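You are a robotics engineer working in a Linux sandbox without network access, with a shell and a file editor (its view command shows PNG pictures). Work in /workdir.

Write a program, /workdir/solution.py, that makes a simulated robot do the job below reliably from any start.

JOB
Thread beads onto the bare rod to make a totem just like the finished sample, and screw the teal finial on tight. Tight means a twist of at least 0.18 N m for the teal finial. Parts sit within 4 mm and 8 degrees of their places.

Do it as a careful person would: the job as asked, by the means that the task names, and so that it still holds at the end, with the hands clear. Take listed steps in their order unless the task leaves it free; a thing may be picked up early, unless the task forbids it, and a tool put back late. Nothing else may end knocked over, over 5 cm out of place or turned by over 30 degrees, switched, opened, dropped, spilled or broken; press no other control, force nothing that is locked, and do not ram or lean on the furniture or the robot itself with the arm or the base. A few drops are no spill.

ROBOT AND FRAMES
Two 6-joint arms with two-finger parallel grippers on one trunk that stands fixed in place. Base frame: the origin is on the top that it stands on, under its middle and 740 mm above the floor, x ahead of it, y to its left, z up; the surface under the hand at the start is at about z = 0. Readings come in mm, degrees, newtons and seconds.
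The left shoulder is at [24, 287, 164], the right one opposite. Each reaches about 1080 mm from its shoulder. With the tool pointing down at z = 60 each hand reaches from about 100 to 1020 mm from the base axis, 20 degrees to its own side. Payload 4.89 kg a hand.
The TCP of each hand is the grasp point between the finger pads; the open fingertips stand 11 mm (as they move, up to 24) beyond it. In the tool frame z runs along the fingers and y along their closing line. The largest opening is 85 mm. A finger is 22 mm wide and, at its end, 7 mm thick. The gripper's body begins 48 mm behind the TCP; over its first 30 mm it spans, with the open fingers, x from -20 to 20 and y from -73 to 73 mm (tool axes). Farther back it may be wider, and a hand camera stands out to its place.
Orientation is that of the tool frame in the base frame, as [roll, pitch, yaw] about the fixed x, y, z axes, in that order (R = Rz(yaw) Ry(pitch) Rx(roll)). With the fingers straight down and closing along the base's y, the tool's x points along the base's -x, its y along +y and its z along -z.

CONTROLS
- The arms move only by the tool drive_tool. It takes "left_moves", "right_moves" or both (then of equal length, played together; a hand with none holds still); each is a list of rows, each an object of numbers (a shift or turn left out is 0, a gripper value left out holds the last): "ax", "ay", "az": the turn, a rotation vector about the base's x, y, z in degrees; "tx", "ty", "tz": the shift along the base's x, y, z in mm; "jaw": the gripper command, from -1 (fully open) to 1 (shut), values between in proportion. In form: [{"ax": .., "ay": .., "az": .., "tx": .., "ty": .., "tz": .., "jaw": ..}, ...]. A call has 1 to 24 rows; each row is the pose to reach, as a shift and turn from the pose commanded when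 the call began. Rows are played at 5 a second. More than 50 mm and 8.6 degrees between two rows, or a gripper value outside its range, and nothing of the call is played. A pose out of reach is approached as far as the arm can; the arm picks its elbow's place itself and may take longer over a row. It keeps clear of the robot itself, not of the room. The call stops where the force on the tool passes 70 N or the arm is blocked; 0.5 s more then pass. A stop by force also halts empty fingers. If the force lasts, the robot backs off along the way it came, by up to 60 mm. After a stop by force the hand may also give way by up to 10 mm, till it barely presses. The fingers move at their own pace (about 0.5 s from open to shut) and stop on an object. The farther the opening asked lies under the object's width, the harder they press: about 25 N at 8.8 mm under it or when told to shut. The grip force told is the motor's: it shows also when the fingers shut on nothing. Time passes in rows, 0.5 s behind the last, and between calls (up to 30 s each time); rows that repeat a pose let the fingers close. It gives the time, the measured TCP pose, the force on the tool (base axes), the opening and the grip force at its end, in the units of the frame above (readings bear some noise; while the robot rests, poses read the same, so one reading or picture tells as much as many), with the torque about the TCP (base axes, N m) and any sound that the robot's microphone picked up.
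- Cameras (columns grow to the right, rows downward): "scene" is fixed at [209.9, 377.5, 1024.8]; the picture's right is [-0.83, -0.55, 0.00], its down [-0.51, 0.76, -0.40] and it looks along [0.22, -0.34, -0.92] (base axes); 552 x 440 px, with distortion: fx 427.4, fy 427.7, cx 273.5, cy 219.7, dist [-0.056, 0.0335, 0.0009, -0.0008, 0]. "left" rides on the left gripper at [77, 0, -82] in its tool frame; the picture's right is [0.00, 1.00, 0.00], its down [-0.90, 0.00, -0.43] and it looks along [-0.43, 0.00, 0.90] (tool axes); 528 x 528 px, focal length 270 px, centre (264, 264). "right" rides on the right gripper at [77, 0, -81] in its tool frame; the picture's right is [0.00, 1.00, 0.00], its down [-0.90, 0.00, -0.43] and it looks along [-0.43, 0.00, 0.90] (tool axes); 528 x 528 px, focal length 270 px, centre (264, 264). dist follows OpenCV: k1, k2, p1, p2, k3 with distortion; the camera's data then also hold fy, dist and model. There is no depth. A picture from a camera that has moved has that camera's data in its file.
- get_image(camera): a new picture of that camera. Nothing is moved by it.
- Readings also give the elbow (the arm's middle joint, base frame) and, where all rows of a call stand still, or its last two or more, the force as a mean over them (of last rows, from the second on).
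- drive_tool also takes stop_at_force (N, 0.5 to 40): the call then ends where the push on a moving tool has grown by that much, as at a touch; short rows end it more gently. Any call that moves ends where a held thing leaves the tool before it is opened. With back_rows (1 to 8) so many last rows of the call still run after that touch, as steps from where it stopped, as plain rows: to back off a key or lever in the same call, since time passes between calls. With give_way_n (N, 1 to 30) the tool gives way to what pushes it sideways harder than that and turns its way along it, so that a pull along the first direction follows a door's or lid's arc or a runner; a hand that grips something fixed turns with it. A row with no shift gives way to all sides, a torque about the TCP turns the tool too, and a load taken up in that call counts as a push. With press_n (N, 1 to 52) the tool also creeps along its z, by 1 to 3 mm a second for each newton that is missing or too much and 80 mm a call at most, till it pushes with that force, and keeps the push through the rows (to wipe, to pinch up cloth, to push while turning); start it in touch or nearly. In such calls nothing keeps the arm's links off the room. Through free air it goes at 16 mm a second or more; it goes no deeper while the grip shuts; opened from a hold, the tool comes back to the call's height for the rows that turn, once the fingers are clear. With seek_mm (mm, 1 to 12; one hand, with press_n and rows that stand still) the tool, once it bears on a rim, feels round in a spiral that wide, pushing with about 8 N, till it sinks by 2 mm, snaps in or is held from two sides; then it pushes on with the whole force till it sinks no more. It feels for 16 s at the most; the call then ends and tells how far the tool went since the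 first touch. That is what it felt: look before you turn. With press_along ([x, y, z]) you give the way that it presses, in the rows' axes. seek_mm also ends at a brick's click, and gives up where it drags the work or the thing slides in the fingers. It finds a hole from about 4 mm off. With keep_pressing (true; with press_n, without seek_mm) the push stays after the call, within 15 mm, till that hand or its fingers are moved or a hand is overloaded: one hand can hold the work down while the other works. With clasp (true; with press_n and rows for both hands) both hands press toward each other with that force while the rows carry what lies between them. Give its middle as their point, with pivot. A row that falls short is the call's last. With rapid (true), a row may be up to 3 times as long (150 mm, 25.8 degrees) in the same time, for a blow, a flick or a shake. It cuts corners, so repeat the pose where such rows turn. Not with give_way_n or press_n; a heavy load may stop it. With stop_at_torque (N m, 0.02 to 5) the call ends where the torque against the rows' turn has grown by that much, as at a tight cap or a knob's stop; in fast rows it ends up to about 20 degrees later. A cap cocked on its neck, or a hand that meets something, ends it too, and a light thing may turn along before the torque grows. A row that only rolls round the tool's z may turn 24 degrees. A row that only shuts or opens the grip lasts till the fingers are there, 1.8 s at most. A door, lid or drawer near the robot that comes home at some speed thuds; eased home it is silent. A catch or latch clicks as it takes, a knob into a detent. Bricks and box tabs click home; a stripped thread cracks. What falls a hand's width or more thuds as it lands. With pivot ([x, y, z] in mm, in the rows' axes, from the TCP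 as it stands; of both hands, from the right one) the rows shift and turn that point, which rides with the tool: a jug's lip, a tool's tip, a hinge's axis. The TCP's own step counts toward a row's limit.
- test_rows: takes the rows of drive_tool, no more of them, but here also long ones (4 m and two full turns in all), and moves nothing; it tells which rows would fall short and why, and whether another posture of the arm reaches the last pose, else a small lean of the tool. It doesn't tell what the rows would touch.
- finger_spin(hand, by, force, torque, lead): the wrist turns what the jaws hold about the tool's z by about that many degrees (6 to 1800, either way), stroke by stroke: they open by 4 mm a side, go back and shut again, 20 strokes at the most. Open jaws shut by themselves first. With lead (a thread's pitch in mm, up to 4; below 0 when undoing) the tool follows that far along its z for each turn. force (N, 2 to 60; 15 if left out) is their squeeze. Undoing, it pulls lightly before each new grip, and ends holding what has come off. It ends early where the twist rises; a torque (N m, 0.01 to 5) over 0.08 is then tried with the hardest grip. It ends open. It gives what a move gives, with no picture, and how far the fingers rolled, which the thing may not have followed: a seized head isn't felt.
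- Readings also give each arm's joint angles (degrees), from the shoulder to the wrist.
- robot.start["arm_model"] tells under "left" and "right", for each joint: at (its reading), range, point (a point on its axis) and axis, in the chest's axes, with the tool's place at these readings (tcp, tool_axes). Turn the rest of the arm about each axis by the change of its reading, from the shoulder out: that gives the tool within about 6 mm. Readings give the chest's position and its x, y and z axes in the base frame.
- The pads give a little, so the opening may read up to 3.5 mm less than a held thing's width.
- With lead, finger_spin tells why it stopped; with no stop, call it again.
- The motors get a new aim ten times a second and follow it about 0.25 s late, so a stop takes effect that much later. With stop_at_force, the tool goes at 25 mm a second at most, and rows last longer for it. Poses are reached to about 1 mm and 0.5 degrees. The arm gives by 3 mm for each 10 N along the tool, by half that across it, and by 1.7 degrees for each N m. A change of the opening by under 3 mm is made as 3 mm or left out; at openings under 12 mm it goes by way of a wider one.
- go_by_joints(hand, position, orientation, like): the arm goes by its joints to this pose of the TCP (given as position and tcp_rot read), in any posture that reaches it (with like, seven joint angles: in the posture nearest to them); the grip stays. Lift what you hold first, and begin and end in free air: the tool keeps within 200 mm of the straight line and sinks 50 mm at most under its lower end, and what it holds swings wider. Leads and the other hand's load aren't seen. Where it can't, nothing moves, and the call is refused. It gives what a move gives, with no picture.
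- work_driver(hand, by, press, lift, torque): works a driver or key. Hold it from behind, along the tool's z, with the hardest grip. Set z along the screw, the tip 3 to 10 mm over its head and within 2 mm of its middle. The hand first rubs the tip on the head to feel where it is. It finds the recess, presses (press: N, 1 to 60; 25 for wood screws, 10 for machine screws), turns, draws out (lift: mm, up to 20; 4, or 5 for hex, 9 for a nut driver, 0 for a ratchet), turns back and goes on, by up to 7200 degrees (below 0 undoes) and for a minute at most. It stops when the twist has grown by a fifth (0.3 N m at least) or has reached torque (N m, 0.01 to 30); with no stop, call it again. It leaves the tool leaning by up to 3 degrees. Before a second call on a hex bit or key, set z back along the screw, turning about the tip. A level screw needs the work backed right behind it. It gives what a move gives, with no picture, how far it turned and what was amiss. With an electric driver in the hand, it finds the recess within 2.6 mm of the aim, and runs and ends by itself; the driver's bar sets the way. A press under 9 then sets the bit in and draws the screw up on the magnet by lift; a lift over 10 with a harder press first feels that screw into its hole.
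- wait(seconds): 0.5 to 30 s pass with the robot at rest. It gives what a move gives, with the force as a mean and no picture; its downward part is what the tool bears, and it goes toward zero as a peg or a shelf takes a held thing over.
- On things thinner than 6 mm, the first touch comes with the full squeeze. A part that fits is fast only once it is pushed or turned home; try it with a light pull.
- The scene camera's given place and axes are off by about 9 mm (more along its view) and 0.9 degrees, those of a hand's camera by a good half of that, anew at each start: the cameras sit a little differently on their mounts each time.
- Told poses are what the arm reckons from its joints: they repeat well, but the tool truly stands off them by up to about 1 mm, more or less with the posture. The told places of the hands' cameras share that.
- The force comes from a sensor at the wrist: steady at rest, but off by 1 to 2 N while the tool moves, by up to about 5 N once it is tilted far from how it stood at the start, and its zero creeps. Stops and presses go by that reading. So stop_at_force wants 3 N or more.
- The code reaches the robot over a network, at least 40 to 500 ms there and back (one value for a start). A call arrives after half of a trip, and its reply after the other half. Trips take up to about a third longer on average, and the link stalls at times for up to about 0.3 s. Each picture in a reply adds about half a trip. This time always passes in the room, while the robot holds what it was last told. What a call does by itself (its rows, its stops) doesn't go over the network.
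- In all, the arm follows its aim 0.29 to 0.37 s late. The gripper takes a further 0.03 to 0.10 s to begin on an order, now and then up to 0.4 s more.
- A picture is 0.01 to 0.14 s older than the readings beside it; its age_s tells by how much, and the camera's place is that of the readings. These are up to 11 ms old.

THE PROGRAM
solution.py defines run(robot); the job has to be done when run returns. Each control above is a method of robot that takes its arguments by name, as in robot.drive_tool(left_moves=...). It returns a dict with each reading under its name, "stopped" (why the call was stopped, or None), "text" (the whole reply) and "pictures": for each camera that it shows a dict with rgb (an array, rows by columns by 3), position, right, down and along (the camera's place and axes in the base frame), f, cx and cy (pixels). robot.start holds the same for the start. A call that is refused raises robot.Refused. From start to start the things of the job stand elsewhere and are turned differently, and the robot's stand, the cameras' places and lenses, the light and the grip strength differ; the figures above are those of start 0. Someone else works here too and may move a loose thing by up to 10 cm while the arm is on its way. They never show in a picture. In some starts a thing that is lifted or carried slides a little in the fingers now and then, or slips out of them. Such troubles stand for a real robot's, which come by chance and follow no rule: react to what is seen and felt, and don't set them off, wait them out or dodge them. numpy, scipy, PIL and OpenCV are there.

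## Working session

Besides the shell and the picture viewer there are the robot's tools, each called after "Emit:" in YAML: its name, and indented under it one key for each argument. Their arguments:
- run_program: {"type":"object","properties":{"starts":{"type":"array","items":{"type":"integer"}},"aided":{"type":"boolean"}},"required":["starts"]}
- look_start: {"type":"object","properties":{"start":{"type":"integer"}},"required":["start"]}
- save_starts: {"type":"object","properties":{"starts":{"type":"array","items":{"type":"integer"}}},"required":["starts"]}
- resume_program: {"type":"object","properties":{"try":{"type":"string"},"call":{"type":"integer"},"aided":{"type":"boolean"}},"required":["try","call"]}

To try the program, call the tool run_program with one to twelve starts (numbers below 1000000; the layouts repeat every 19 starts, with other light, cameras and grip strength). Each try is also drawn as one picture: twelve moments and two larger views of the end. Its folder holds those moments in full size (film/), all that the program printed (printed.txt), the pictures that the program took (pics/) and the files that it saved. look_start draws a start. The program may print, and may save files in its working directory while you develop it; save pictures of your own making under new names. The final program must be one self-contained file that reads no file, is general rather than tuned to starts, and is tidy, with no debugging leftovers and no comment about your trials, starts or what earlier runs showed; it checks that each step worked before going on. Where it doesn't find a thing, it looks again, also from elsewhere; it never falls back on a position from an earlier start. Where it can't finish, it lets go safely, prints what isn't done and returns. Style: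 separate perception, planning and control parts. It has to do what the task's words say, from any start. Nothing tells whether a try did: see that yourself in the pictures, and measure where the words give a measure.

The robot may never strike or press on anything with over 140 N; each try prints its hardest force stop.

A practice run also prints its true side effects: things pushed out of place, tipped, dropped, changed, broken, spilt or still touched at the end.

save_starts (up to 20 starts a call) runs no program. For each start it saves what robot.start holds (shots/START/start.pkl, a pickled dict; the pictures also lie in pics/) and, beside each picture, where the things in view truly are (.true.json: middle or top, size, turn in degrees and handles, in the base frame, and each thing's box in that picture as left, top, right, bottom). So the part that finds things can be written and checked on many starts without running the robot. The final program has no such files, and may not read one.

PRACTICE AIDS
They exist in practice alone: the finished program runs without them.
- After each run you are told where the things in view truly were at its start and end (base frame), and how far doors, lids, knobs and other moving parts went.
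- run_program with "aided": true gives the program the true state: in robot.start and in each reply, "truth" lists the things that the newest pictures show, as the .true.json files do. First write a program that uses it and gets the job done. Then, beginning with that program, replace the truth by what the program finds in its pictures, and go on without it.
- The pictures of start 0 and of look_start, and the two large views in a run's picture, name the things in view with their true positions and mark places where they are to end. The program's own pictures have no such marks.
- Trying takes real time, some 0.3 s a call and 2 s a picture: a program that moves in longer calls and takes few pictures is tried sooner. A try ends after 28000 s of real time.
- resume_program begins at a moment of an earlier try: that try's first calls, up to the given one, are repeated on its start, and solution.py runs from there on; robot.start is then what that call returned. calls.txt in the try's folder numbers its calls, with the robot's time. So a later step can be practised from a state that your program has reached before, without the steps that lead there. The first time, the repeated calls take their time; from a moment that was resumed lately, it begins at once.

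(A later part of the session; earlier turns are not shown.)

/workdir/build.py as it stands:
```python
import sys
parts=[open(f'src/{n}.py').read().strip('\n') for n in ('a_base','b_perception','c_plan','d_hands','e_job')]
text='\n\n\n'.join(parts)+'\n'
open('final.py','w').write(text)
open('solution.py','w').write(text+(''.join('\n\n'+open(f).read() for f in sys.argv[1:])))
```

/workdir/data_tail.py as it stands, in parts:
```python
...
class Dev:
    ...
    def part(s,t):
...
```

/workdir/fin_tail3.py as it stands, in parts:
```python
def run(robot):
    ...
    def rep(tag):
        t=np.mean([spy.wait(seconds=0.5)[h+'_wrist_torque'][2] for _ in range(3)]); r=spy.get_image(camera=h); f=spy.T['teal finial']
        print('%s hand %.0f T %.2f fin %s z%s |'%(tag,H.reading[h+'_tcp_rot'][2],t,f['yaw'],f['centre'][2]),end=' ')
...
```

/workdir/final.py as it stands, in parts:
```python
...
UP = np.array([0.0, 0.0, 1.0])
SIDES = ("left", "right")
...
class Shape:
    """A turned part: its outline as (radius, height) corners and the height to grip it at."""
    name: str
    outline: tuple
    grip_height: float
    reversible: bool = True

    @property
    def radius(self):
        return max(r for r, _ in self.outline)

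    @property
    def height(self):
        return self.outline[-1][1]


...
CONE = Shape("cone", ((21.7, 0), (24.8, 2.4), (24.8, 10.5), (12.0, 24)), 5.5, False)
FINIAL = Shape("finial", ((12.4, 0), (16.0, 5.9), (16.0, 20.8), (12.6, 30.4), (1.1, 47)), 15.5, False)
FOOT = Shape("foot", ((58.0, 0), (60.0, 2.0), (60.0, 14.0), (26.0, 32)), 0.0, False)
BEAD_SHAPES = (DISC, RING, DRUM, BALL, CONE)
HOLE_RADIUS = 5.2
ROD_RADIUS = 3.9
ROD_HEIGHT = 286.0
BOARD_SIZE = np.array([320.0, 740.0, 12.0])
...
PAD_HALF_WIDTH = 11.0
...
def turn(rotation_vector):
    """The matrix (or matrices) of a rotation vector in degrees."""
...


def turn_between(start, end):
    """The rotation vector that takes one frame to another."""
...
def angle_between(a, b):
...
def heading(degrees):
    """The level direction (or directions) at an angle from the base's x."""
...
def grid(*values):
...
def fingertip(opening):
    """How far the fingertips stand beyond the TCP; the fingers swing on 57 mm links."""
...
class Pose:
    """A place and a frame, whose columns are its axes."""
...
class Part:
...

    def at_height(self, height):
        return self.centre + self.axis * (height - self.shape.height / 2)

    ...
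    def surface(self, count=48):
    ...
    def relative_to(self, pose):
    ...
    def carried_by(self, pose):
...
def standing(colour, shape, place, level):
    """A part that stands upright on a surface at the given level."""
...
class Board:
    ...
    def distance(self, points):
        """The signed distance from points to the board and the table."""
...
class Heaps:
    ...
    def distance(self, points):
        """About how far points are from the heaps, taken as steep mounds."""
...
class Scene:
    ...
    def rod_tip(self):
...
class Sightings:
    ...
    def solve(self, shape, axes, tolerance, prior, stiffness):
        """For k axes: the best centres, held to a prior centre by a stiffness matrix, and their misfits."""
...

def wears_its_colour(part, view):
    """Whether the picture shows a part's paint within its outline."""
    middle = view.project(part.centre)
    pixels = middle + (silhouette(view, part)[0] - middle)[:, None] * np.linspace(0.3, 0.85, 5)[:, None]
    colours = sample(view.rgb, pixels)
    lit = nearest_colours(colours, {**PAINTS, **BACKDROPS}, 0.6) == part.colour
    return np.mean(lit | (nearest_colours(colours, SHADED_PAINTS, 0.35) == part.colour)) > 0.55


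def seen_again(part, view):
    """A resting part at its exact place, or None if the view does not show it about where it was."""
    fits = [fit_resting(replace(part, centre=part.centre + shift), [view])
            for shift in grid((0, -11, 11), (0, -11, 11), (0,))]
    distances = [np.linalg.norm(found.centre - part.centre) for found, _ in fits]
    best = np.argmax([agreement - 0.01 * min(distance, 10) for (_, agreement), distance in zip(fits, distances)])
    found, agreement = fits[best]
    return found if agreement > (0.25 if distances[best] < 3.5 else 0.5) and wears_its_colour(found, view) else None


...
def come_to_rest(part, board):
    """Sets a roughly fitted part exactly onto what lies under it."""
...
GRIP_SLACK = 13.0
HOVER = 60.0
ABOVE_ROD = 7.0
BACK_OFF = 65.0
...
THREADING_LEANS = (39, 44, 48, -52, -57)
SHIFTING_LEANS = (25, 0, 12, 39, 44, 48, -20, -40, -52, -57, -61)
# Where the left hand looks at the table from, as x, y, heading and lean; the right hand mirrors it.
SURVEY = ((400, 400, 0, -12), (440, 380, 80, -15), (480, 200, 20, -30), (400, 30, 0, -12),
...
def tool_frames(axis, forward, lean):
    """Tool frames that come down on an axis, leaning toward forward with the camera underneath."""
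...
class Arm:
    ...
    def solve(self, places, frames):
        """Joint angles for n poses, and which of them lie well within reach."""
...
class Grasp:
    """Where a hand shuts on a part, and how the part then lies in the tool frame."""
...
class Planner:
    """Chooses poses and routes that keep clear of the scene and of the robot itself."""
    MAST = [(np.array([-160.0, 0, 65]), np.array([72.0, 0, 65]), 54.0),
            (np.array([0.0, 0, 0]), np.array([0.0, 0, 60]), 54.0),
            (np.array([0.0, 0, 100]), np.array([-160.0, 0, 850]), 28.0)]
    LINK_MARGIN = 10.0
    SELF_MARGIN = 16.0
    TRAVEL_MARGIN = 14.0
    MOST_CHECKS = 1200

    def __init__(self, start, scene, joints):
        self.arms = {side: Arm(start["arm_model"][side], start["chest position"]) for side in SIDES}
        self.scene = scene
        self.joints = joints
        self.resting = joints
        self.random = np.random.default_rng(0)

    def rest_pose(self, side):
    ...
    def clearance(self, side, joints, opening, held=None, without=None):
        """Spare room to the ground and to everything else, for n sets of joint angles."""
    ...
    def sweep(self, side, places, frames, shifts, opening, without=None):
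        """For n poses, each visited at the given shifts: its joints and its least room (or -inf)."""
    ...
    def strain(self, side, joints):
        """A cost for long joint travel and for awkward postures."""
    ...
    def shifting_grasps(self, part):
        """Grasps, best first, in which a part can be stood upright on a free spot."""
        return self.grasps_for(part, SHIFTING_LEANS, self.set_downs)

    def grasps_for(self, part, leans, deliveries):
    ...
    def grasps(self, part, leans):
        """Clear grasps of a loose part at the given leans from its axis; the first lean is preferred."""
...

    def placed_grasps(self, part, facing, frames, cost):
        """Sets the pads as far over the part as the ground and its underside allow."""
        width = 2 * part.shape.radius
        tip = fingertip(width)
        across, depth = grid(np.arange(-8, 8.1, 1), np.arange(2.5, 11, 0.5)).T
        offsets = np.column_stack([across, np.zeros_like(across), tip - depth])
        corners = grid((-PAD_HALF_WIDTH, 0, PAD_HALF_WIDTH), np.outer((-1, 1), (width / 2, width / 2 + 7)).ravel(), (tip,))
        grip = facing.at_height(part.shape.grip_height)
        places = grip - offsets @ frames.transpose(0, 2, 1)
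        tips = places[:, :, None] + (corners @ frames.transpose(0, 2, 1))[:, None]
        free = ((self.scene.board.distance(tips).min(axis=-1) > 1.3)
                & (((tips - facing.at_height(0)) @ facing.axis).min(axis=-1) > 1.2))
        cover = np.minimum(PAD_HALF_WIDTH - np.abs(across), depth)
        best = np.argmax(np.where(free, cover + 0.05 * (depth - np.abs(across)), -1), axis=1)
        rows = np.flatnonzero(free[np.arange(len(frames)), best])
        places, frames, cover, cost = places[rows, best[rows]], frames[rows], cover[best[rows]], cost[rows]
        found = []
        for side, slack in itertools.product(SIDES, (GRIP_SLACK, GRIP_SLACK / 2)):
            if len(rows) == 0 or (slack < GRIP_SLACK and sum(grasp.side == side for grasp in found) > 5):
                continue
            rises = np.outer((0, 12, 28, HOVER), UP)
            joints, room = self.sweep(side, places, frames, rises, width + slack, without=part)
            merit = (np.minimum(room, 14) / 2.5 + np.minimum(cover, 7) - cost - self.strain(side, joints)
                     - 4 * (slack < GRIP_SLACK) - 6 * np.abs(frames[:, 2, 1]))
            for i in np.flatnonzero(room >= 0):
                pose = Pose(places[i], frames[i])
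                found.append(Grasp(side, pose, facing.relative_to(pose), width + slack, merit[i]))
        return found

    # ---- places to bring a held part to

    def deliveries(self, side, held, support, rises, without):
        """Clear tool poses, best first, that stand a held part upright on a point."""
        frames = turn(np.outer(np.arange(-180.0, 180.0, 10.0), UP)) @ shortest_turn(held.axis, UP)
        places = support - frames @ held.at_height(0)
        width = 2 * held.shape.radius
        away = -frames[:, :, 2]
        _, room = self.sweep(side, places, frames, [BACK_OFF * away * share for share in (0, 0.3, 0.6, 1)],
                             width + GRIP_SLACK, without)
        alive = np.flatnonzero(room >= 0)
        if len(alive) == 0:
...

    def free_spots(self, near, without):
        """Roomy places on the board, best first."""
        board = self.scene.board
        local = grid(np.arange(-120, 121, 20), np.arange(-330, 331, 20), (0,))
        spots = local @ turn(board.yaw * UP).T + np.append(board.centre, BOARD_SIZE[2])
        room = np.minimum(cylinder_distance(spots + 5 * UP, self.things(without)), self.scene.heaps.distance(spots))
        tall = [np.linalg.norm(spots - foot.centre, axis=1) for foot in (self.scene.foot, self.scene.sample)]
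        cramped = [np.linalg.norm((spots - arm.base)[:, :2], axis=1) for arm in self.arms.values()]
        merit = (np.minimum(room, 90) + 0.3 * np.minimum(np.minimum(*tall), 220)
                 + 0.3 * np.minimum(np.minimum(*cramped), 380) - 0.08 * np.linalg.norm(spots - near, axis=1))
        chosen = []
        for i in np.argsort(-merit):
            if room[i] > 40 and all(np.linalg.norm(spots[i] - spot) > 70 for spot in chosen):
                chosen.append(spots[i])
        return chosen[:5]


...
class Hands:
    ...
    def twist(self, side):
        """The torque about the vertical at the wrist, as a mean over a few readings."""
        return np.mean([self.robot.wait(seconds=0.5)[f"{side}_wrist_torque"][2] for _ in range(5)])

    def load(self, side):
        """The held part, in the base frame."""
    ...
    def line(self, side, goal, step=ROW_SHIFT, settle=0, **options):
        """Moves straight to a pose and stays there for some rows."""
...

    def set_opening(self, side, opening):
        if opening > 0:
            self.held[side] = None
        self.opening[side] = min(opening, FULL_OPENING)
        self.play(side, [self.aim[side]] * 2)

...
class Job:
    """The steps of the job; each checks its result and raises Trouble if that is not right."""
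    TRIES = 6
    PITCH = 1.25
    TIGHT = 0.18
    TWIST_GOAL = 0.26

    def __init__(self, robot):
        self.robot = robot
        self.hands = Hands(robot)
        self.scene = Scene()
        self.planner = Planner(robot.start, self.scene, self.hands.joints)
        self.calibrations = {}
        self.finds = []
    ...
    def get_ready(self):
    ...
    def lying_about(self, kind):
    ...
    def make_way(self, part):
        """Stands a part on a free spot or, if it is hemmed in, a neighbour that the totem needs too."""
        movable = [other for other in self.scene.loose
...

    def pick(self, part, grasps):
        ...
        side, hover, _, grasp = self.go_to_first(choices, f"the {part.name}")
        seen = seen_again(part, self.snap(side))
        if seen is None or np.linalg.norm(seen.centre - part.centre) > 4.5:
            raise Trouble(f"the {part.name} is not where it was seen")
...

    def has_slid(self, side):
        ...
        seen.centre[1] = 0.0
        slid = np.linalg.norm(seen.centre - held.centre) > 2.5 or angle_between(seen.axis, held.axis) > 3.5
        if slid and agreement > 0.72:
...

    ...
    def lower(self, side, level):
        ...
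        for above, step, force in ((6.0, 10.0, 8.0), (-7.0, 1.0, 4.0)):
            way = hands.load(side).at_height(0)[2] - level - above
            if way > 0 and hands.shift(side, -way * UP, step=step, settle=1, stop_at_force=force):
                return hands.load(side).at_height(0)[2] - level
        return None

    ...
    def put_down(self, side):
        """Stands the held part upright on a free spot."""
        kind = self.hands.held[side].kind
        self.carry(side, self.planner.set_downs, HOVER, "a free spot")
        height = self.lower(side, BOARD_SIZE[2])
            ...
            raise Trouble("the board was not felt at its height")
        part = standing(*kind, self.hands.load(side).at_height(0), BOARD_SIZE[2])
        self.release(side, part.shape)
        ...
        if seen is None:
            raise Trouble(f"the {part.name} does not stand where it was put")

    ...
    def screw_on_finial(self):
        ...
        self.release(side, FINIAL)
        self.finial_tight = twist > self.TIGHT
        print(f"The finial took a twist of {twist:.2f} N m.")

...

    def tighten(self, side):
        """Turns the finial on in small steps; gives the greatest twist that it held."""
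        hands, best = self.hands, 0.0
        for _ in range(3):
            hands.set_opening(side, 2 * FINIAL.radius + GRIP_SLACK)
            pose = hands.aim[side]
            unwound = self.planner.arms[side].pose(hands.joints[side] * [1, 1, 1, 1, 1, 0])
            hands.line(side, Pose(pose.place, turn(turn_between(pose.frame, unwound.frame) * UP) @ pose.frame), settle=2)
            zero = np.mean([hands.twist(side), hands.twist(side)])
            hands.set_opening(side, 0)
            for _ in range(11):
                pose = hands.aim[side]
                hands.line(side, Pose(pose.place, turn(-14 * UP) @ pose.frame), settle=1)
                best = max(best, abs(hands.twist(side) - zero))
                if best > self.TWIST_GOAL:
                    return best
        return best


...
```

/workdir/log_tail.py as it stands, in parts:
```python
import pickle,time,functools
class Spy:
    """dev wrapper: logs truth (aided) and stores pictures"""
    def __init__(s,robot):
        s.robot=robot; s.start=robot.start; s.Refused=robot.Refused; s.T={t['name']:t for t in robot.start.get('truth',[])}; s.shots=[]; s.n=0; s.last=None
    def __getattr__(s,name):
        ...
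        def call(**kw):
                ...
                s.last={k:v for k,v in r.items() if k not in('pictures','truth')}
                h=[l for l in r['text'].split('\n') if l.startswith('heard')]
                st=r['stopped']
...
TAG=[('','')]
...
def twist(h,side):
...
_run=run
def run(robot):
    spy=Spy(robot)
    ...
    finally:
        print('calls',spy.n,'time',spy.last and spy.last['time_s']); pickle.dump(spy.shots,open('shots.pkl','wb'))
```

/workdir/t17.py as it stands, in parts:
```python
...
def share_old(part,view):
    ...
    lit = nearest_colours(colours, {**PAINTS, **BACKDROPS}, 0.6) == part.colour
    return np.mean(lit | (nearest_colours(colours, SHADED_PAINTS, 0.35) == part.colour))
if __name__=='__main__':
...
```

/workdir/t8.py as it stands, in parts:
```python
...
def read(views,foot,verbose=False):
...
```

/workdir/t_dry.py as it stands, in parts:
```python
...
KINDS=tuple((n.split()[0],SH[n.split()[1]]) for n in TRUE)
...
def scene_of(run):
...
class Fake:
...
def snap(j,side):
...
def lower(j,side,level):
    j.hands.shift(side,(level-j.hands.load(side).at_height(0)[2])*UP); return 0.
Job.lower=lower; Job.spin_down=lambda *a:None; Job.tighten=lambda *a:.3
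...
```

```bash
cd /workdir && python - <<'E'
import re
def sub(f,a,b):
    s=open(f).read(); assert s.count(a)==1,(f,a,s.count(a)); open(f,'w').write(s.replace(a,b))
A,B,C,D,J=['src/%s.py'%n for n in ('a_base','b_perception','c_plan','d_hands','e_job')]
sub(A,'''    """A turned part: its outline as (radius, height) corners and the height to grip it at."""
    name: str
    outline: tuple
    grip_height: float
    reversible: bool = True
''','''    """A turned part: its outline as (radius, height) corners, the height to grip it at, and its tilt on its side."""
    name: str
    outline: tuple
    grip_height: float
    reversible: bool = True
    lying_tilt: float = 90.0
''')
sub(A,'(1.1, 47)), 15.5, False)','(1.1, 47)), 15.5, False, 106.0)')
sub(A,'HOLE_RADIUS = 5.2\n','')
sub(A,'''    def at_height(self, height):''','''    @property
    def bottom(self):
        return self.surface()[:, 2].min()

    def at_height(self, height):''')
sub(B,'''def wears_its_colour(part, view):
    """Whether the picture shows a part's paint within its outline."""''','''def paint_share(part, view):
    """How much of the picture within a part's outline shows its paint."""''')
sub(B,'== part.colour)) > 0.55','== part.colour))')
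sub(B,'''    return found if agreement > (0.25 if distances[best] < 3.5 else 0.5) and wears_its_colour(found, view) else None''',
'''    outlined = agreement > (0.25 if distances[best] < 3.5 else 0.5)
    return found if outlined and paint_share(found, view) > max(1.1 - agreement, 0.3) else None''')
sub(C,'''SHIFTING_LEANS = (25, 0, 12, 39, 44, 48, -20, -40, -52, -57, -61)
''','''STANDING_LEANS = (25, 0, 12, 39, 44, 48, -20, -40, -52, -57, -61)
CROSSWISE_LEANS = (90, 78, 105, -78, -90, -105)
''')
sub(C,'''    MAST = [(np.array([-160.0, 0, 65]), np.array([72.0, 0, 65]), 54.0),
            (np.array([0.0, 0, 0]), np.array([0.0, 0, 60]), 54.0),''','''    MAST = [(np.array([-160.0, 0, 95]), np.array([76.0, 0, 95]), 30.0),
            (np.array([0.0, 0, 0]), np.array([0.0, 0, 100]), 52.0),''')
sub(C,'''        self.random = np.random.default_rng(0)
''','''        self.tried = []
        self.random = np.random.default_rng(0)
''')
sub(C,'''        """Grasps, best first, in which a part can be stood upright on a free spot."""
        return self.grasps_for(part, SHIFTING_LEANS, self.set_downs)
''','''        """Grasps, best first, in which a part can be stood upright on a free spot, or else laid down there."""
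        for leans in (STANDING_LEANS, CROSSWISE_LEANS):
            yield from self.grasps_for(part, leans, self.set_downs)
''')
s=open(C).read(); a=s.index('    def placed_grasps'); b=s.index('    def free_spots')
s=s[:a]+'''    def placed_grasps(self, part, facing, frames, cost):
        """Sets the pads as far over the part as the ground and its underside allow."""
        width = 2 * part.shape.radius
        tip = fingertip(width)
        across, depth, raised = grid(np.arange(-8, 8.1, 1), np.arange(2.5, 11, 0.5), (0, 3.5)).T
        offsets = np.column_stack([across, np.zeros_like(across), tip - depth])
        flanks = np.outer((-1, 1), (width / 2, width / 2 + 7 + GRIP_SLACK / 4)).ravel()
        corners = grid((-PAD_HALF_WIDTH, 0, PAD_HALF_WIDTH), flanks, (tip,))
        places = facing.at_height(part.shape.grip_height + raised[:, None]) - offsets @ frames.transpose(0, 2, 1)
        tips = places[:, :, None] + (corners @ frames.transpose(0, 2, 1))[:, None]
        free = ((self.scene.board.distance(tips).min(axis=-1) > 1.3)
                & (((tips - facing.at_height(0)) @ facing.axis).min(axis=-1) > 1.2))
        cover = np.minimum(PAD_HALF_WIDTH - np.abs(across), depth) - 3 * raised
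        best = np.argmax(np.where(free, cover + 0.05 * (depth - np.abs(across)), -np.inf), axis=1)
        rows = np.flatnonzero(free[np.arange(len(frames)), best])
        places, frames = places[rows, best[rows]], frames[rows]
        worth = np.minimum(cover[best[rows]], 7) - cost[rows] - 6 * np.abs(frames[:, 2, 1])
        for pose in self.tried:
            alike = np.sum(frames * pose.frame, axis=(1, 2)) > 2.8
            worth -= 8 * (alike & (np.linalg.norm(places - pose.place, axis=1) < 20))
        found = []
        for side, slack in itertools.product(SIDES, (GRIP_SLACK, GRIP_SLACK / 2)):
            if len(rows) == 0 or (slack < GRIP_SLACK and sum(grasp.side == side for grasp in found) > 5):
                continue
            rises = np.outer((0, 12, 28, HOVER), UP)
            joints, room = self.sweep(side, places, frames, rises, width + slack, without=part)
            merit = worth + np.minimum(room, 14) / 2.5 - self.strain(side, joints) - 4 * (slack < GRIP_SLACK)
            for i in np.flatnonzero(room >= 0):
                pose = Pose(places[i], frames[i])
                found.append(Grasp(side, pose, facing.relative_to(pose), width + slack, merit[i]))
        return found

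    # ---- places to bring a held part to

    def deliveries(self, side, held, tilt, support, rises, without):
        """Clear tool poses, best first, that rest a held part on a point, at a tilt from upright."""
        lean = np.degrees(np.arctan2(-held.axis[0], -held.axis[2]))
        frames = tool_frames(UP, heading(np.arange(-180.0, 180.0, 10.0)), lean - np.sign(lean) * tilt)
        resting = held.carried_by(Pose(np.zeros(3), frames[0]))
        places = support + (resting.centre[2] - resting.bottom) * UP - frames @ held.centre
        width = 2 * held.shape.radius
        away = -frames[:, :, 2]
        _, room = self.sweep(side, places, frames, [BACK_OFF * away * share for share in (0, 0.3, 0.6, 1)],
                             width + GRIP_SLACK, without)
        alive = np.flatnonzero(room >= 0)
        if len(alive) == 0:
            return []
        places, frames = places[alive], frames[alive]
        joints, room = self.sweep(side, places, frames, np.outer(rises[::-1], UP), width, without)
        low_joints = self.arms[side].solve(places, frames)[0]
        spare = self.clearance(side, self.arms[side].solve(places + 14 * UP, frames)[0], width, without=without)[1]
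        merit = np.minimum(spare, 6) - (self.strain(side, joints) + self.strain(side, low_joints))
        return [Pose(places[i], frames[i]) for i in np.argsort(-merit) if room[i] >= 0]

    def seatings(self, side, held, without=None):
        """Tool poses with a held bead down on the stack, reached along the rod from over its tip."""
        seat = self.scene.stack_top
        travel = self.scene.rod_tip[2] + ABOVE_ROD + 15 - seat[2]
        rises = np.linspace(0, travel, int(travel // 22) + 2)
        return self.deliveries(side, held, 0.0, seat, rises, without)

    def set_downs(self, side, held, without=None):
        """Tool poses with a held part standing on a free spot; if held crosswise, lying so that it can be stood up."""
        tilt = held.shape.lying_tilt if angle_between(held.axis, -UP) > 70 else 0.0
        for spot in self.free_spots(self.arms[side].pose(self.joints[side]).place * [1, 1, 0], without):
            poses = self.deliveries(side, held, tilt, spot, np.array([0, 25, HOVER]), without)
            handy = (pose for pose in poses if not tilt or len(self.grasps(held.carried_by(pose), STANDING_LEANS)) > 3)
            yield from itertools.islice(handy, 2)

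'''+s[b:]
open(C,'w').write(s)
sub(D,'for _ in range(5)])','for _ in range(3)])')
sub(J,'''    TIGHT = 0.18
    TWIST_GOAL = 0.26
''','''    TIGHT = 0.18
    RUBBING = 0.15  # the share of the twist that the top bead's friction may take up
''')
sub(J,'''        seen = seen_again(part, self.snap(side))
        if seen is None or np.linalg.norm(seen.centre - part.centre) > 4.5:''','''        self.planner.tried.append(grasp.pose)
        seen = seen_again(part, self.snap(side))
        if seen is None or np.linalg.norm(seen.centre - part.centre) > 4.5:''')
sub(J,'angle_between(seen.axis, held.axis) > 3.5','angle_between(seen.axis, held.axis) > 7')
sub(J,'way = hands.load(side).at_height(0)[2] - level - above','way = hands.load(side).bottom - level - above')
sub(J,'return hands.load(side).at_height(0)[2] - level','return hands.load(side).bottom - level')
sub(J,'''        """Stands the held part upright on a free spot."""
        kind = self.hands.held[side].kind
''','''        """Sets the held part down on a free spot."""
''')
sub(J,'part = standing(*kind, self.hands.load(side).at_height(0), BOARD_SIZE[2])','part = come_to_rest(self.hands.load(side), self.scene.board)')
sub(J,'does not stand where it was put','is not where it was put')
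sub(J,'"""Stands a part on a free spot or,','"""Moves a part to a free spot or,')
sub(J,'self.finial_tight = twist > self.TIGHT','self.finial_tight = twist > self.TIGHT + self.RUBBING')
s=open(J).read(); a=s.index('    def tighten'); b=s.index('def run(robot)')
s=s[:a]+'''    def tighten(self, side):
        """Turns the finial on in small steps until it is hard on its seat; gives the greatest twist that it held."""
        hands, best = self.hands, 0.0
        for _ in range(2):
            hands.set_opening(side, 2 * FINIAL.radius + GRIP_SLACK)
            unwound = self.planner.arms[side].pose(hands.joints[side] * [1, 1, 1, 1, 1, 0])
            hands.swivel(side, turn_between(hands.aim[side].frame, unwound.frame)[2])
            zero = np.mean([hands.twist(side), hands.twist(side)])
            hands.set_opening(side, 0)
            for _ in range(30):
                hands.swivel(side, -5.0)
                best = max(best, abs(hands.twist(side) - zero))
                if best > self.TIGHT + self.RUBBING:
                    return best
        return best


'''+s[b:]
open(J,'w').write(s)
sub(D,'''    def set_opening''','''    def swivel(self, side, degrees):
        """Turns a hand about the vertical through its TCP."""
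        aim = self.aim[side]
        self.line(side, Pose(aim.place, turn(degrees * UP) @ aim.frame), settle=1)

    def set_opening''')
E
python build.py log_tail.py && time python t_dry.py 2>&1 | grep -v looks | cut -c1-420
```

```text
blue_disc:l39 white_ring:l39 red_drum(32):l39 green_cone:r39 yellow_ball:l39 white_disc:l39 black_ring:l39 green_drum:r39 orange_cone:l39 blue_ball:l39 yellow_disc:l39 red_ring:r39 teal_finial:r0 The finial took a twist of 0.30 N m.
   8s rows 1285
blue_disc:l39 white_ring:r39 red_drum:l39 green_cone(28):r-57 yellow_ball(90):l48 white_disc:l39 black_ring:l39 green_drum:r39 orange_cone:l39 blue_ball:r39 yellow_disc:r39 red_ring:r39 teal_finial(107):r44 teal_finial:r0 The finial took a twist of 0.30 N m.
   8s rows 1346
blue_disc:l39 white_ring:l39 red_drum:l39 green_cone:r39 yellow_ball:l39 white_disc:l39 black_ring:l39 green_drum:r39 orange_cone:l39 blue_ball:r39 yellow_disc:r39 red_ring:r39 teal_finial(108):r48 teal_finial:l0 The finial took a twist of 0.30 N m.
   8s rows 1365
blue_disc:l39 white_ring:r39 red_drum(90):l48 green_cone:r39 yellow_ball:l39 white_disc:r39 black_ring:l39 green_drum:r39 orange_cone:l39 blue_ball:l39 yellow_disc:l39 red_ring:r39 teal_finial(110):r-61 teal_finial:r0 The finial took a twist of 0.30 N m.
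   8s rows 1401
blue_disc:l39 white_ring:r39 blue_ball:r25 red_drum(90):l48 green_cone:r39 yellow_ball:l39 white_disc:r39 black_ring:l39 green_drum:r39 orange_cone:r39 blue_ball:r39 yellow_disc:r39 red_ring:r39 teal_finial(108):r44 teal_finial:r0 The finial took a twist of 0.30 N m.
   8s rows 1472
blue_disc:l39 white_ring:l39 red_drum:r39 green_cone:r39 yellow_ball:l39 white_disc:l39 black_ring:l39 green_drum:l44 orange_cone:l39 blue_ball(29):l44 yellow_disc:l39 red_ring:r39 teal_finial(101):r105 
   TROUBLE there is no room to grip the teal finial
   7s rows 1083
blue_disc:l39 white_ring:l39 red_drum:r39 green_cone(22):r39 yellow_ball:l39 white_disc:r39 black_ring:r39 green_drum:r39 orange_cone:l39 blue_ball:l39 yellow_disc:l39 red_ring(27):r39 teal_finial(110):l48 teal_finial:r0 The finial took a twist of 0.30 N m.
   10s rows 1376
blue_disc:l39 white_ring:r39 red_drum(90):r39 green_cone(23):r-57 yellow_ball:l39 white_disc:r39 black_ring:r39 green_drum:r39 orange_cone:l39 blue_ball:r39 yellow_disc:r39 red_ring:r39 teal_finial(109):r48 teal_finial:r0 The finial took a twist of 0.30 N m.
   8s rows 1396
real	1m7.061s
user	1m2.610s
sys	0m2.385s
```

```bash
cd /workdir && cat > t13.py <<'E'
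from t_dry import *
n=29
sc=scene_of(f'runs/011_start{n}'); j=Job(Fake(n)); j.get_ready(); vars(j.scene).update(vars(sc)); P=j.planner; j.pattern=KINDS
j.scene.stack=list(KINDS[:-1]); j.scene.loose=[p for p in sc.loose if p.kind not in KINDS[:-1]]
print(sc.foot.centre,[(p.name,p.centre.round(),p.axis.round(2)) for p in j.scene.loose])
for k in range(2):
    p=j.lying_about(KINDS[-1]); print(p.centre.round(1),p.axis.round(2),p.tilt)
    G=P.grasps(p,STANDING_LEANS); print(len(G),[(g.side,round(np.degrees(np.arctan2(-g.held.axis[0],-g.held.axis[2]))),g.held.centre.round(1).tolist(),len(list(P.set_downs(g.side,g.held,p)))) for g in G[:8]])
    G=P.grasps(p,CROSSWISE_LEANS); print(len(G))
    j.make_way(p); print()
E
python t13.py
```

```text
[ 359.19904205 -174.45265203   27.99998285] [('green ball', array([275., 139.,  26.]), array([0., 0., 1.])), ('blue drum', array([ 275., -290.,   24.]), array([0., 0., 1.])), ('teal finial', array([ 380., -265.,   27.]), array([-0.06,  0.98, -0.2 ]))]
[ 380.2 -265.    27.2] [-0.06  0.98 -0.2 ] 101.32031687228762
0 []
6
teal_finial(101):r105 
[ 454.  -386.     9.5] [ 0.17  0.95 -0.28] 106.0
0 []
0Traceback (most recent call last):
  File "/workdir/t13.py", line 10, in <module>
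    j.make_way(p); print()
    ~~~~~~~~~~^^^
  File "<string>", line 1552, in make_way
t_dry.Trouble: there is no room to grip the teal finial
```

```bash
cd /workdir && sed -i 's/level-j.hands.load(side).at_height(0)\[2\]/level-j.hands.load(side).bottom/' t_dry.py && python t13.py && python t_dry.py runs/011_start29 | cut -c1-400
```

```text
[ 359.19904205 -174.45265203   27.99998285] [('green ball', array([275., 139.,  26.]), array([0., 0., 1.])), ('blue drum', array([ 275., -290.,   24.]), array([0., 0., 1.])), ('teal finial', array([ 380., -265.,   27.]), array([-0.06,  0.98, -0.2 ]))]
[ 380.2 -265.    27.2] [-0.06  0.98 -0.2 ] 101.32031687228762
0 []
6
teal_finial(101):r105 
[ 454.  -386.    26.6] [ 0.17  0.95 -0.28] 106.0
10 [('left', 48, [-4.9, 0.0, 8.6], 10), ('left', 44, [-7.6, -0.0, 11.2], 10), ('left', 48, [-7.9, -0.0, 12.1], 10), ('left', -57, [8.7, -0.0, 13.6], 10), ('left', -61, [9.0, 0.0, 14.1], 10), ('left', 48, [-4.9, 0.0, 8.6], 10), ('left', 44, [-7.6, -0.0, 11.2], 10), ('left', 48, [-7.9, -0.0, 12.1], 10)]
22
teal_finial(106):l48 
== 29 looks [[-117, 202, 25], [-117, 202, 25], [-117, 202, 25]]
blue_disc:l39 white_ring:l39 red_drum:r39 green_cone:r39 yellow_ball:l39 white_disc:l39 black_ring:l39 green_drum:l44 orange_cone:l39 blue_ball(29):l44 yellow_disc:l39 red_ring:r39 teal_finial(101):r105 teal_finial(106):l48 teal_finial:r-0 The finial took a twist of 0.30 N m.
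   looks [[117, -202, 25], [117, -202, 25], [117, -202, 25]]
   7s rows 1335
```

```bash
cd /workdir && python - <<'E'
s=open('log_tail.py').read()
s=s.replace("import pickle,time,functools\n","""import pickle,time,functools,builtins,io
LOG=io.StringIO()
def print(*a,**k): builtins.print(*a,**k,file=LOG)
""")
s=s.replace("""        print('calls',spy.n,'time',spy.last and spy.last['time_s']); pickle.dump(spy.shots,open('shots.pkl','wb'))""",
"""        print('calls',spy.n,'time',spy.last and spy.last['time_s']); pickle.dump(spy.shots,open('shots.pkl','wb')); open('log.txt','w').write(LOG.getvalue()); pickle.dump(spy.trace,open('trace.pkl','wb'))
        L=LOG.getvalue().split('\\n')
        for l in L:
            if any(w in l for w in('Trouble','Stopped','Not done','SLID','heard','matches','False','took a twist','calls')): builtins.print(l.strip()[-150:])
        builtins.print('seeks',sum('seek_mm' in l for l in L),'presses',sum('give_way' in l for l in L))""")
s=s.replace("s.shots=[];","s.shots=[]; s.trace=[];")
s=s.replace("                h=[l for l","                s.trace.append((s.n,name,kw,s.last,TAG[-1]))\n                h=[l for l")
open('log_tail.py','w').write(s)
E
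python build.py log_tail.py
```

```text
(no output)
```

Emit:
run_program:
  starts: [26,27,29,21]
  aided: true

```text
start 26: the program ran to its end; ended at 941 s after 372 calls; force stops 0; side effects: none; picture: runs/015_start26/film.png
truly, at the start (base frame, mm): totem foot middle [375.0, 75.0, 155.0], turned -90.0 degrees; blue disc bead middle [475.0, 290.0, 20.0], turned -90.0 degrees; white ring bead middle [443.0, -83.0, 19.0], turned -123.0 degrees; red drum bead middle [186.0, 227.0, 15.0], turned 87.0 degrees; green cone bead middle [190.0, -254.0, 12.0], turned 130.0 degrees; yellow ball bead middle [396.0, 358.0, 26.0], turned 77.0 degrees; white disc bead middle [375.0, -50.0, 20.0], turned -90.0 degrees; black ring bead middle [480.0, 86.0, 19.0], turned -174.0 degrees; green drum bead middle [513.0, -28.0, 24.0], turned -93.0 degrees; orange cone bead middle [378.0, 187.0, 24.0], turned 18.0 degrees; blue ball bead middle [193.0, 111.0, 14.0], turned 125.0 degrees; yellow disc bead middle [508.0, 188.0, 20.0], turned 131.0 degrees; red ring bead middle [372.0, -201.0, 19.0], turned 170.0 degrees; teal finial middle [349.0, -124.0, 26.0], turned -158.0 degrees; finished sample totem middle [647.0, -55.0, 177.0], turned -96.0 degrees; blue drum bead middle [275.0, -140.0, 24.0], turned -90.0 degrees
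truly, at the end (base frame, mm): totem foot middle [374.0, 74.0, 155.0], turned -90.0 degrees; blue disc bead middle [374.0, 72.0, 51.0], turned -131.0 degrees; white ring bead middle [373.0, 73.0, 66.0], turned -104.0 degrees; red drum bead middle [374.0, 72.0, 85.0], turned -14.0 degrees; green cone bead middle [373.0, 73.0, 109.0], turned 116.0 degrees; yellow ball bead middle [374.0, 73.0, 135.0], turned 42.0 degrees; white disc bead middle [374.0, 74.0, 156.0], turned -104.0 degrees; black ring bead middle [374.0, 73.0, 170.0], turned -179.0 degrees; green drum bead middle [374.0, 74.0, 189.0], turned -27.0 degrees; orange cone bead middle [374.0, 73.0, 213.0], turned 6.0 degrees; blue ball bead middle [374.0, 74.0, 239.0], turned 149.0 degrees; yellow disc bead middle [375.0, 73.0, 261.0], turned 117.0 degrees; red ring bead middle [374.0, 75.0, 275.0], turned -176.0 degrees; teal finial middle [374.0, 74.0, 306.0], turned -128.0 degrees
0.00 -0.00 0.13 0.12 0.12 0.13 0.14 0.14 0.13 0.16 0.15 0.15 0.16 0.19 0.18 0.17 0.39 The finial took a twist of 0.40 N m.
The totem matches the sample.
calls 372 time 940.6
seeks 6 presses 1

start 27: the program ran to its end; ended at 999 s after 374 calls; force stops 0; side effects: none; picture: runs/015_start27/film.png
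truly, at the start (base frame, mm): totem foot middle [443.0, 87.0, 155.0], turned -104.0 degrees; blue disc bead middle [425.0, 290.0, 20.0], turned -90.0 degrees; white ring bead middle [461.0, -73.0, 19.0], turned -10.0 degrees; red drum bead middle [138.0, 38.0, 15.0], turned -91.0 degrees; green cone bead middle [250.0, -261.0, 24.0], turned 88.0 degrees; yellow ball bead middle [411.0, 366.0, 26.0], turned -110.0 degrees; white disc bead middle [325.0, -50.0, 20.0], turned -90.0 degrees; black ring bead middle [432.0, 220.0, 19.0], turned 18.0 degrees; green drum bead middle [261.0, -60.0, 24.0], turned 75.0 degrees; orange cone bead middle [282.0, 62.0, 24.0], turned 29.0 degrees; blue ball bead middle [140.0, 3.0, 14.0], turned -147.0 degrees; yellow disc bead middle [282.0, 189.0, 20.0], turned -149.0 degrees; red ring bead middle [412.0, -266.0, 19.0], turned -3.0 degrees; teal finial middle [341.0, -135.0, 26.0], turned -73.0 degrees; finished sample totem middle [606.0, -70.0, 177.0], turned -89.0 degrees; bead board middle [325.0, 75.0, 6.0], turned -90.0 degrees
truly, at the end (base frame, mm): totem foot middle [442.0, 88.0, 155.0], turned -106.0 degrees; blue disc bead middle [442.0, 89.0, 51.0], turned -123.0 degrees; white ring bead middle [442.0, 88.0, 66.0], turned 47.0 degrees; red drum bead middle [442.0, 87.0, 85.0], turned -128.0 degrees; green cone bead middle [442.0, 87.0, 109.0], turned -116.0 degrees; yellow ball bead middle [442.0, 88.0, 135.0], turned -140.0 degrees; white disc bead middle [443.0, 87.0, 156.0], turned 162.0 degrees; black ring bead middle [441.0, 88.0, 170.0], turned -9.0 degrees; green drum bead middle [442.0, 88.0, 189.0], turned 77.0 degrees; orange cone bead middle [442.0, 88.0, 213.0], turned 32.0 degrees; blue ball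 bead middle [442.0, 88.0, 239.0], turned -114.0 degrees; yellow disc bead middle [442.0, 88.0, 261.0], turned -137.0 degrees; red ring bead middle [442.0, 88.0, 275.0], turned -38.0 degrees; teal finial middle [442.0, 88.0, 306.0], turned -136.0 degrees
-0.02 -0.02 0.08 0.12 0.14 0.13 0.12 0.12 0.11 0.13 0.14 0.16 0.13 0.15 0.17 0.16 0.35 The finial took a twist of 0.37 N m.
The totem matches the sample.
calls 374 time 999.3
seeks 1 presses 0

start 29: the program ran to its end; ended at 1072 s after 486 calls; force stops 0; side effects: none; picture: runs/015_start29/film.png
truly, at the start (base frame, mm): totem foot middle [359.0, -174.0, 155.0], turned 177.0 degrees; blue disc bead middle [519.0, 117.0, 20.0], turned -49.0 degrees; white ring bead middle [488.0, -50.0, 19.0], turned -168.0 degrees; red drum bead middle [188.0, -9.0, 12.0], turned -137.0 degrees; green cone bead middle [303.0, -415.0, 24.0], turned 2.0 degrees; yellow ball bead middle [357.0, 270.0, 26.0], turned 12.0 degrees; white disc bead middle [518.0, 21.0, 20.0], turned -23.0 degrees; black ring bead middle [512.0, -127.0, 19.0], turned 106.0 degrees; green drum bead middle [487.0, -251.0, 24.0], turned -134.0 degrees; orange cone bead middle [375.0, 140.0, 24.0], turned -90.0 degrees; blue ball bead middle [197.0, 60.0, 18.0], turned 57.0 degrees; yellow disc bead middle [317.0, 42.0, 20.0], turned 178.0 degrees; red ring bead middle [439.0, -429.0, 19.0], turned -13.0 degrees; teal finial middle [380.0, -266.0, 26.0], turned 63.0 degrees; finished sample totem middle [654.0, -271.0, 177.0], turned -86.0 degrees; green ball bead middle [275.0, 140.0, 26.0], turned -90.0 degrees
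truly, at the end (base frame, mm): totem foot middle [359.0, -174.0, 155.0], turned 176.0 degrees; blue disc bead middle [360.0, -175.0, 51.0], turned -171.0 degrees; white ring bead middle [358.0, -175.0, 66.0], turned -81.0 degrees; green cone bead middle [359.0, -175.0, 109.0], turned 47.0 degrees; yellow ball bead middle [359.0, -175.0, 135.0], turned -50.0 degrees; white disc bead middle [360.0, -175.0, 156.0], turned -46.0 degrees; black ring bead middle [359.0, -174.0, 170.0], turned 93.0 degrees; green drum bead middle [359.0, -175.0, 189.0], turned -134.0 degrees; orange cone bead middle [359.0, -175.0, 213.0], turned -74.0 degrees; blue ball bead middle [359.0, -173.0, 239.0], turned 137.0 degrees; yellow disc bead middle [359.0, -173.0, 261.0], turned 130.0 degrees; red ring bead middle [359.0, -174.0, 275.0], turned 19.0 degrees; teal finial middle [359.0, -174.0, 306.0], turned -164.0 degrees; orange t-shirt middle [359.0, 471.0, 35.0], its own corners (two of the hem, then the upper outer ends) [[279.0, 476.0, 2.0], [356.0, 495.0, 2.0], [376.0, 371.0, 1.0], [299.0, 543.0, 3.0]], the middle of its top edge [452.0, 419.0, 2.0], 18% lying open
Trouble: the fingers shut to 0 mm at the white ring.
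Trouble: the yellow ball has left the left hand.
in hand: diff [-1.8, 0.0, 2.4] 1 deg agree 0.88 SLID | prior err [-0.2, 1.6, -0.1] fit err [-0.2, -1.4, -0.6] tilt 1
Trouble: the yellow disc has left the left hand.
0.01 0.01 0.08 0.11 0.11 0.11 0.12 0.13 0.10 0.15 0.15 0.14 0.16 0.18 0.16 0.19 0.15 0.43 The finial took a twist of 0.42 N m.
The totem matches the sample.
calls 486 time 1071.9
seeks 0 presses 0

start 21: the program ran to its end; ended at 1014 s after 484 calls; force stops 0; side effects: none; picture: runs/015_start21/film.png
truly, at the start (base frame, mm): totem foot middle [375.0, 75.0, 155.0], turned -90.0 degrees; blue disc bead middle [475.0, 290.0, 20.0], turned -90.0 degrees; white ring bead middle [475.0, -50.0, 19.0], turned -90.0 degrees; red drum bead middle [248.0, 176.0, 24.0], turned -166.0 degrees; green cone bead middle [206.0, -254.0, 21.0], turned -152.0 degrees; yellow ball bead middle [384.0, 473.0, 19.0], turned -174.0 degrees; white disc bead middle [496.0, 33.0, 20.0], turned -66.0 degrees; black ring bead middle [390.0, 178.0, 19.0], turned 92.0 degrees; green drum bead middle [469.0, -117.0, 24.0], turned 62.0 degrees; orange cone bead middle [379.0, 276.0, 24.0], turned 8.0 degrees; blue ball bead middle [248.0, 48.0, 26.0], turned -58.0 degrees; yellow disc bead middle [399.0, -62.0, 20.0], turned 77.0 degrees; red ring bead middle [428.0, -253.0, 19.0], turned 162.0 degrees; teal finial middle [329.0, -51.0, 26.0], turned -102.0 degrees; finished sample totem middle [644.0, -21.0, 177.0], turned -103.0 degrees; green ball bead middle [275.0, 290.0, 26.0], turned -90.0 degrees
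truly, at the end (base frame, mm): totem foot middle [376.0, 72.0, 155.0], turned -96.0 degrees; blue disc bead middle [376.0, 71.0, 51.0], turned -127.0 degrees; white ring bead middle [376.0, 71.0, 66.0], turned -77.0 degrees; red drum bead middle [375.0, 71.0, 85.0], turned -145.0 degrees; green cone bead middle [376.0, 71.0, 109.0], turned 86.0 degrees; yellow ball bead middle [375.0, 71.0, 135.0], turned -159.0 degrees; white disc bead middle [375.0, 71.0, 156.0], turned -129.0 degrees; black ring bead middle [376.0, 71.0, 170.0], turned 71.0 degrees; green drum bead middle [376.0, 71.0, 189.0], turned 79.0 degrees; orange cone bead middle [375.0, 71.0, 213.0], turned -15.0 degrees; blue ball bead middle [375.0, 71.0, 239.0], turned -81.0 degrees; yellow disc bead middle [375.0, 71.0, 261.0], turned 73.0 degrees; red ring bead middle [375.0, 71.0, 275.0], turned -173.0 degrees; teal finial middle [376.0, 72.0, 306.0], turned -122.0 degrees
.13 0.16 0.28 0.34 0.30 0.20 0.21 0.01 0.01 0.25 0.20 0.16 0.22 0.33 0.30 0.33 0.24 0.20 0.17 0.20 0.26 0.33 0.35 The finial took a twist of 0.34 N m.
The totem matches the sample.
calls 484 time 1014.4
seeks 2 presses 0
```

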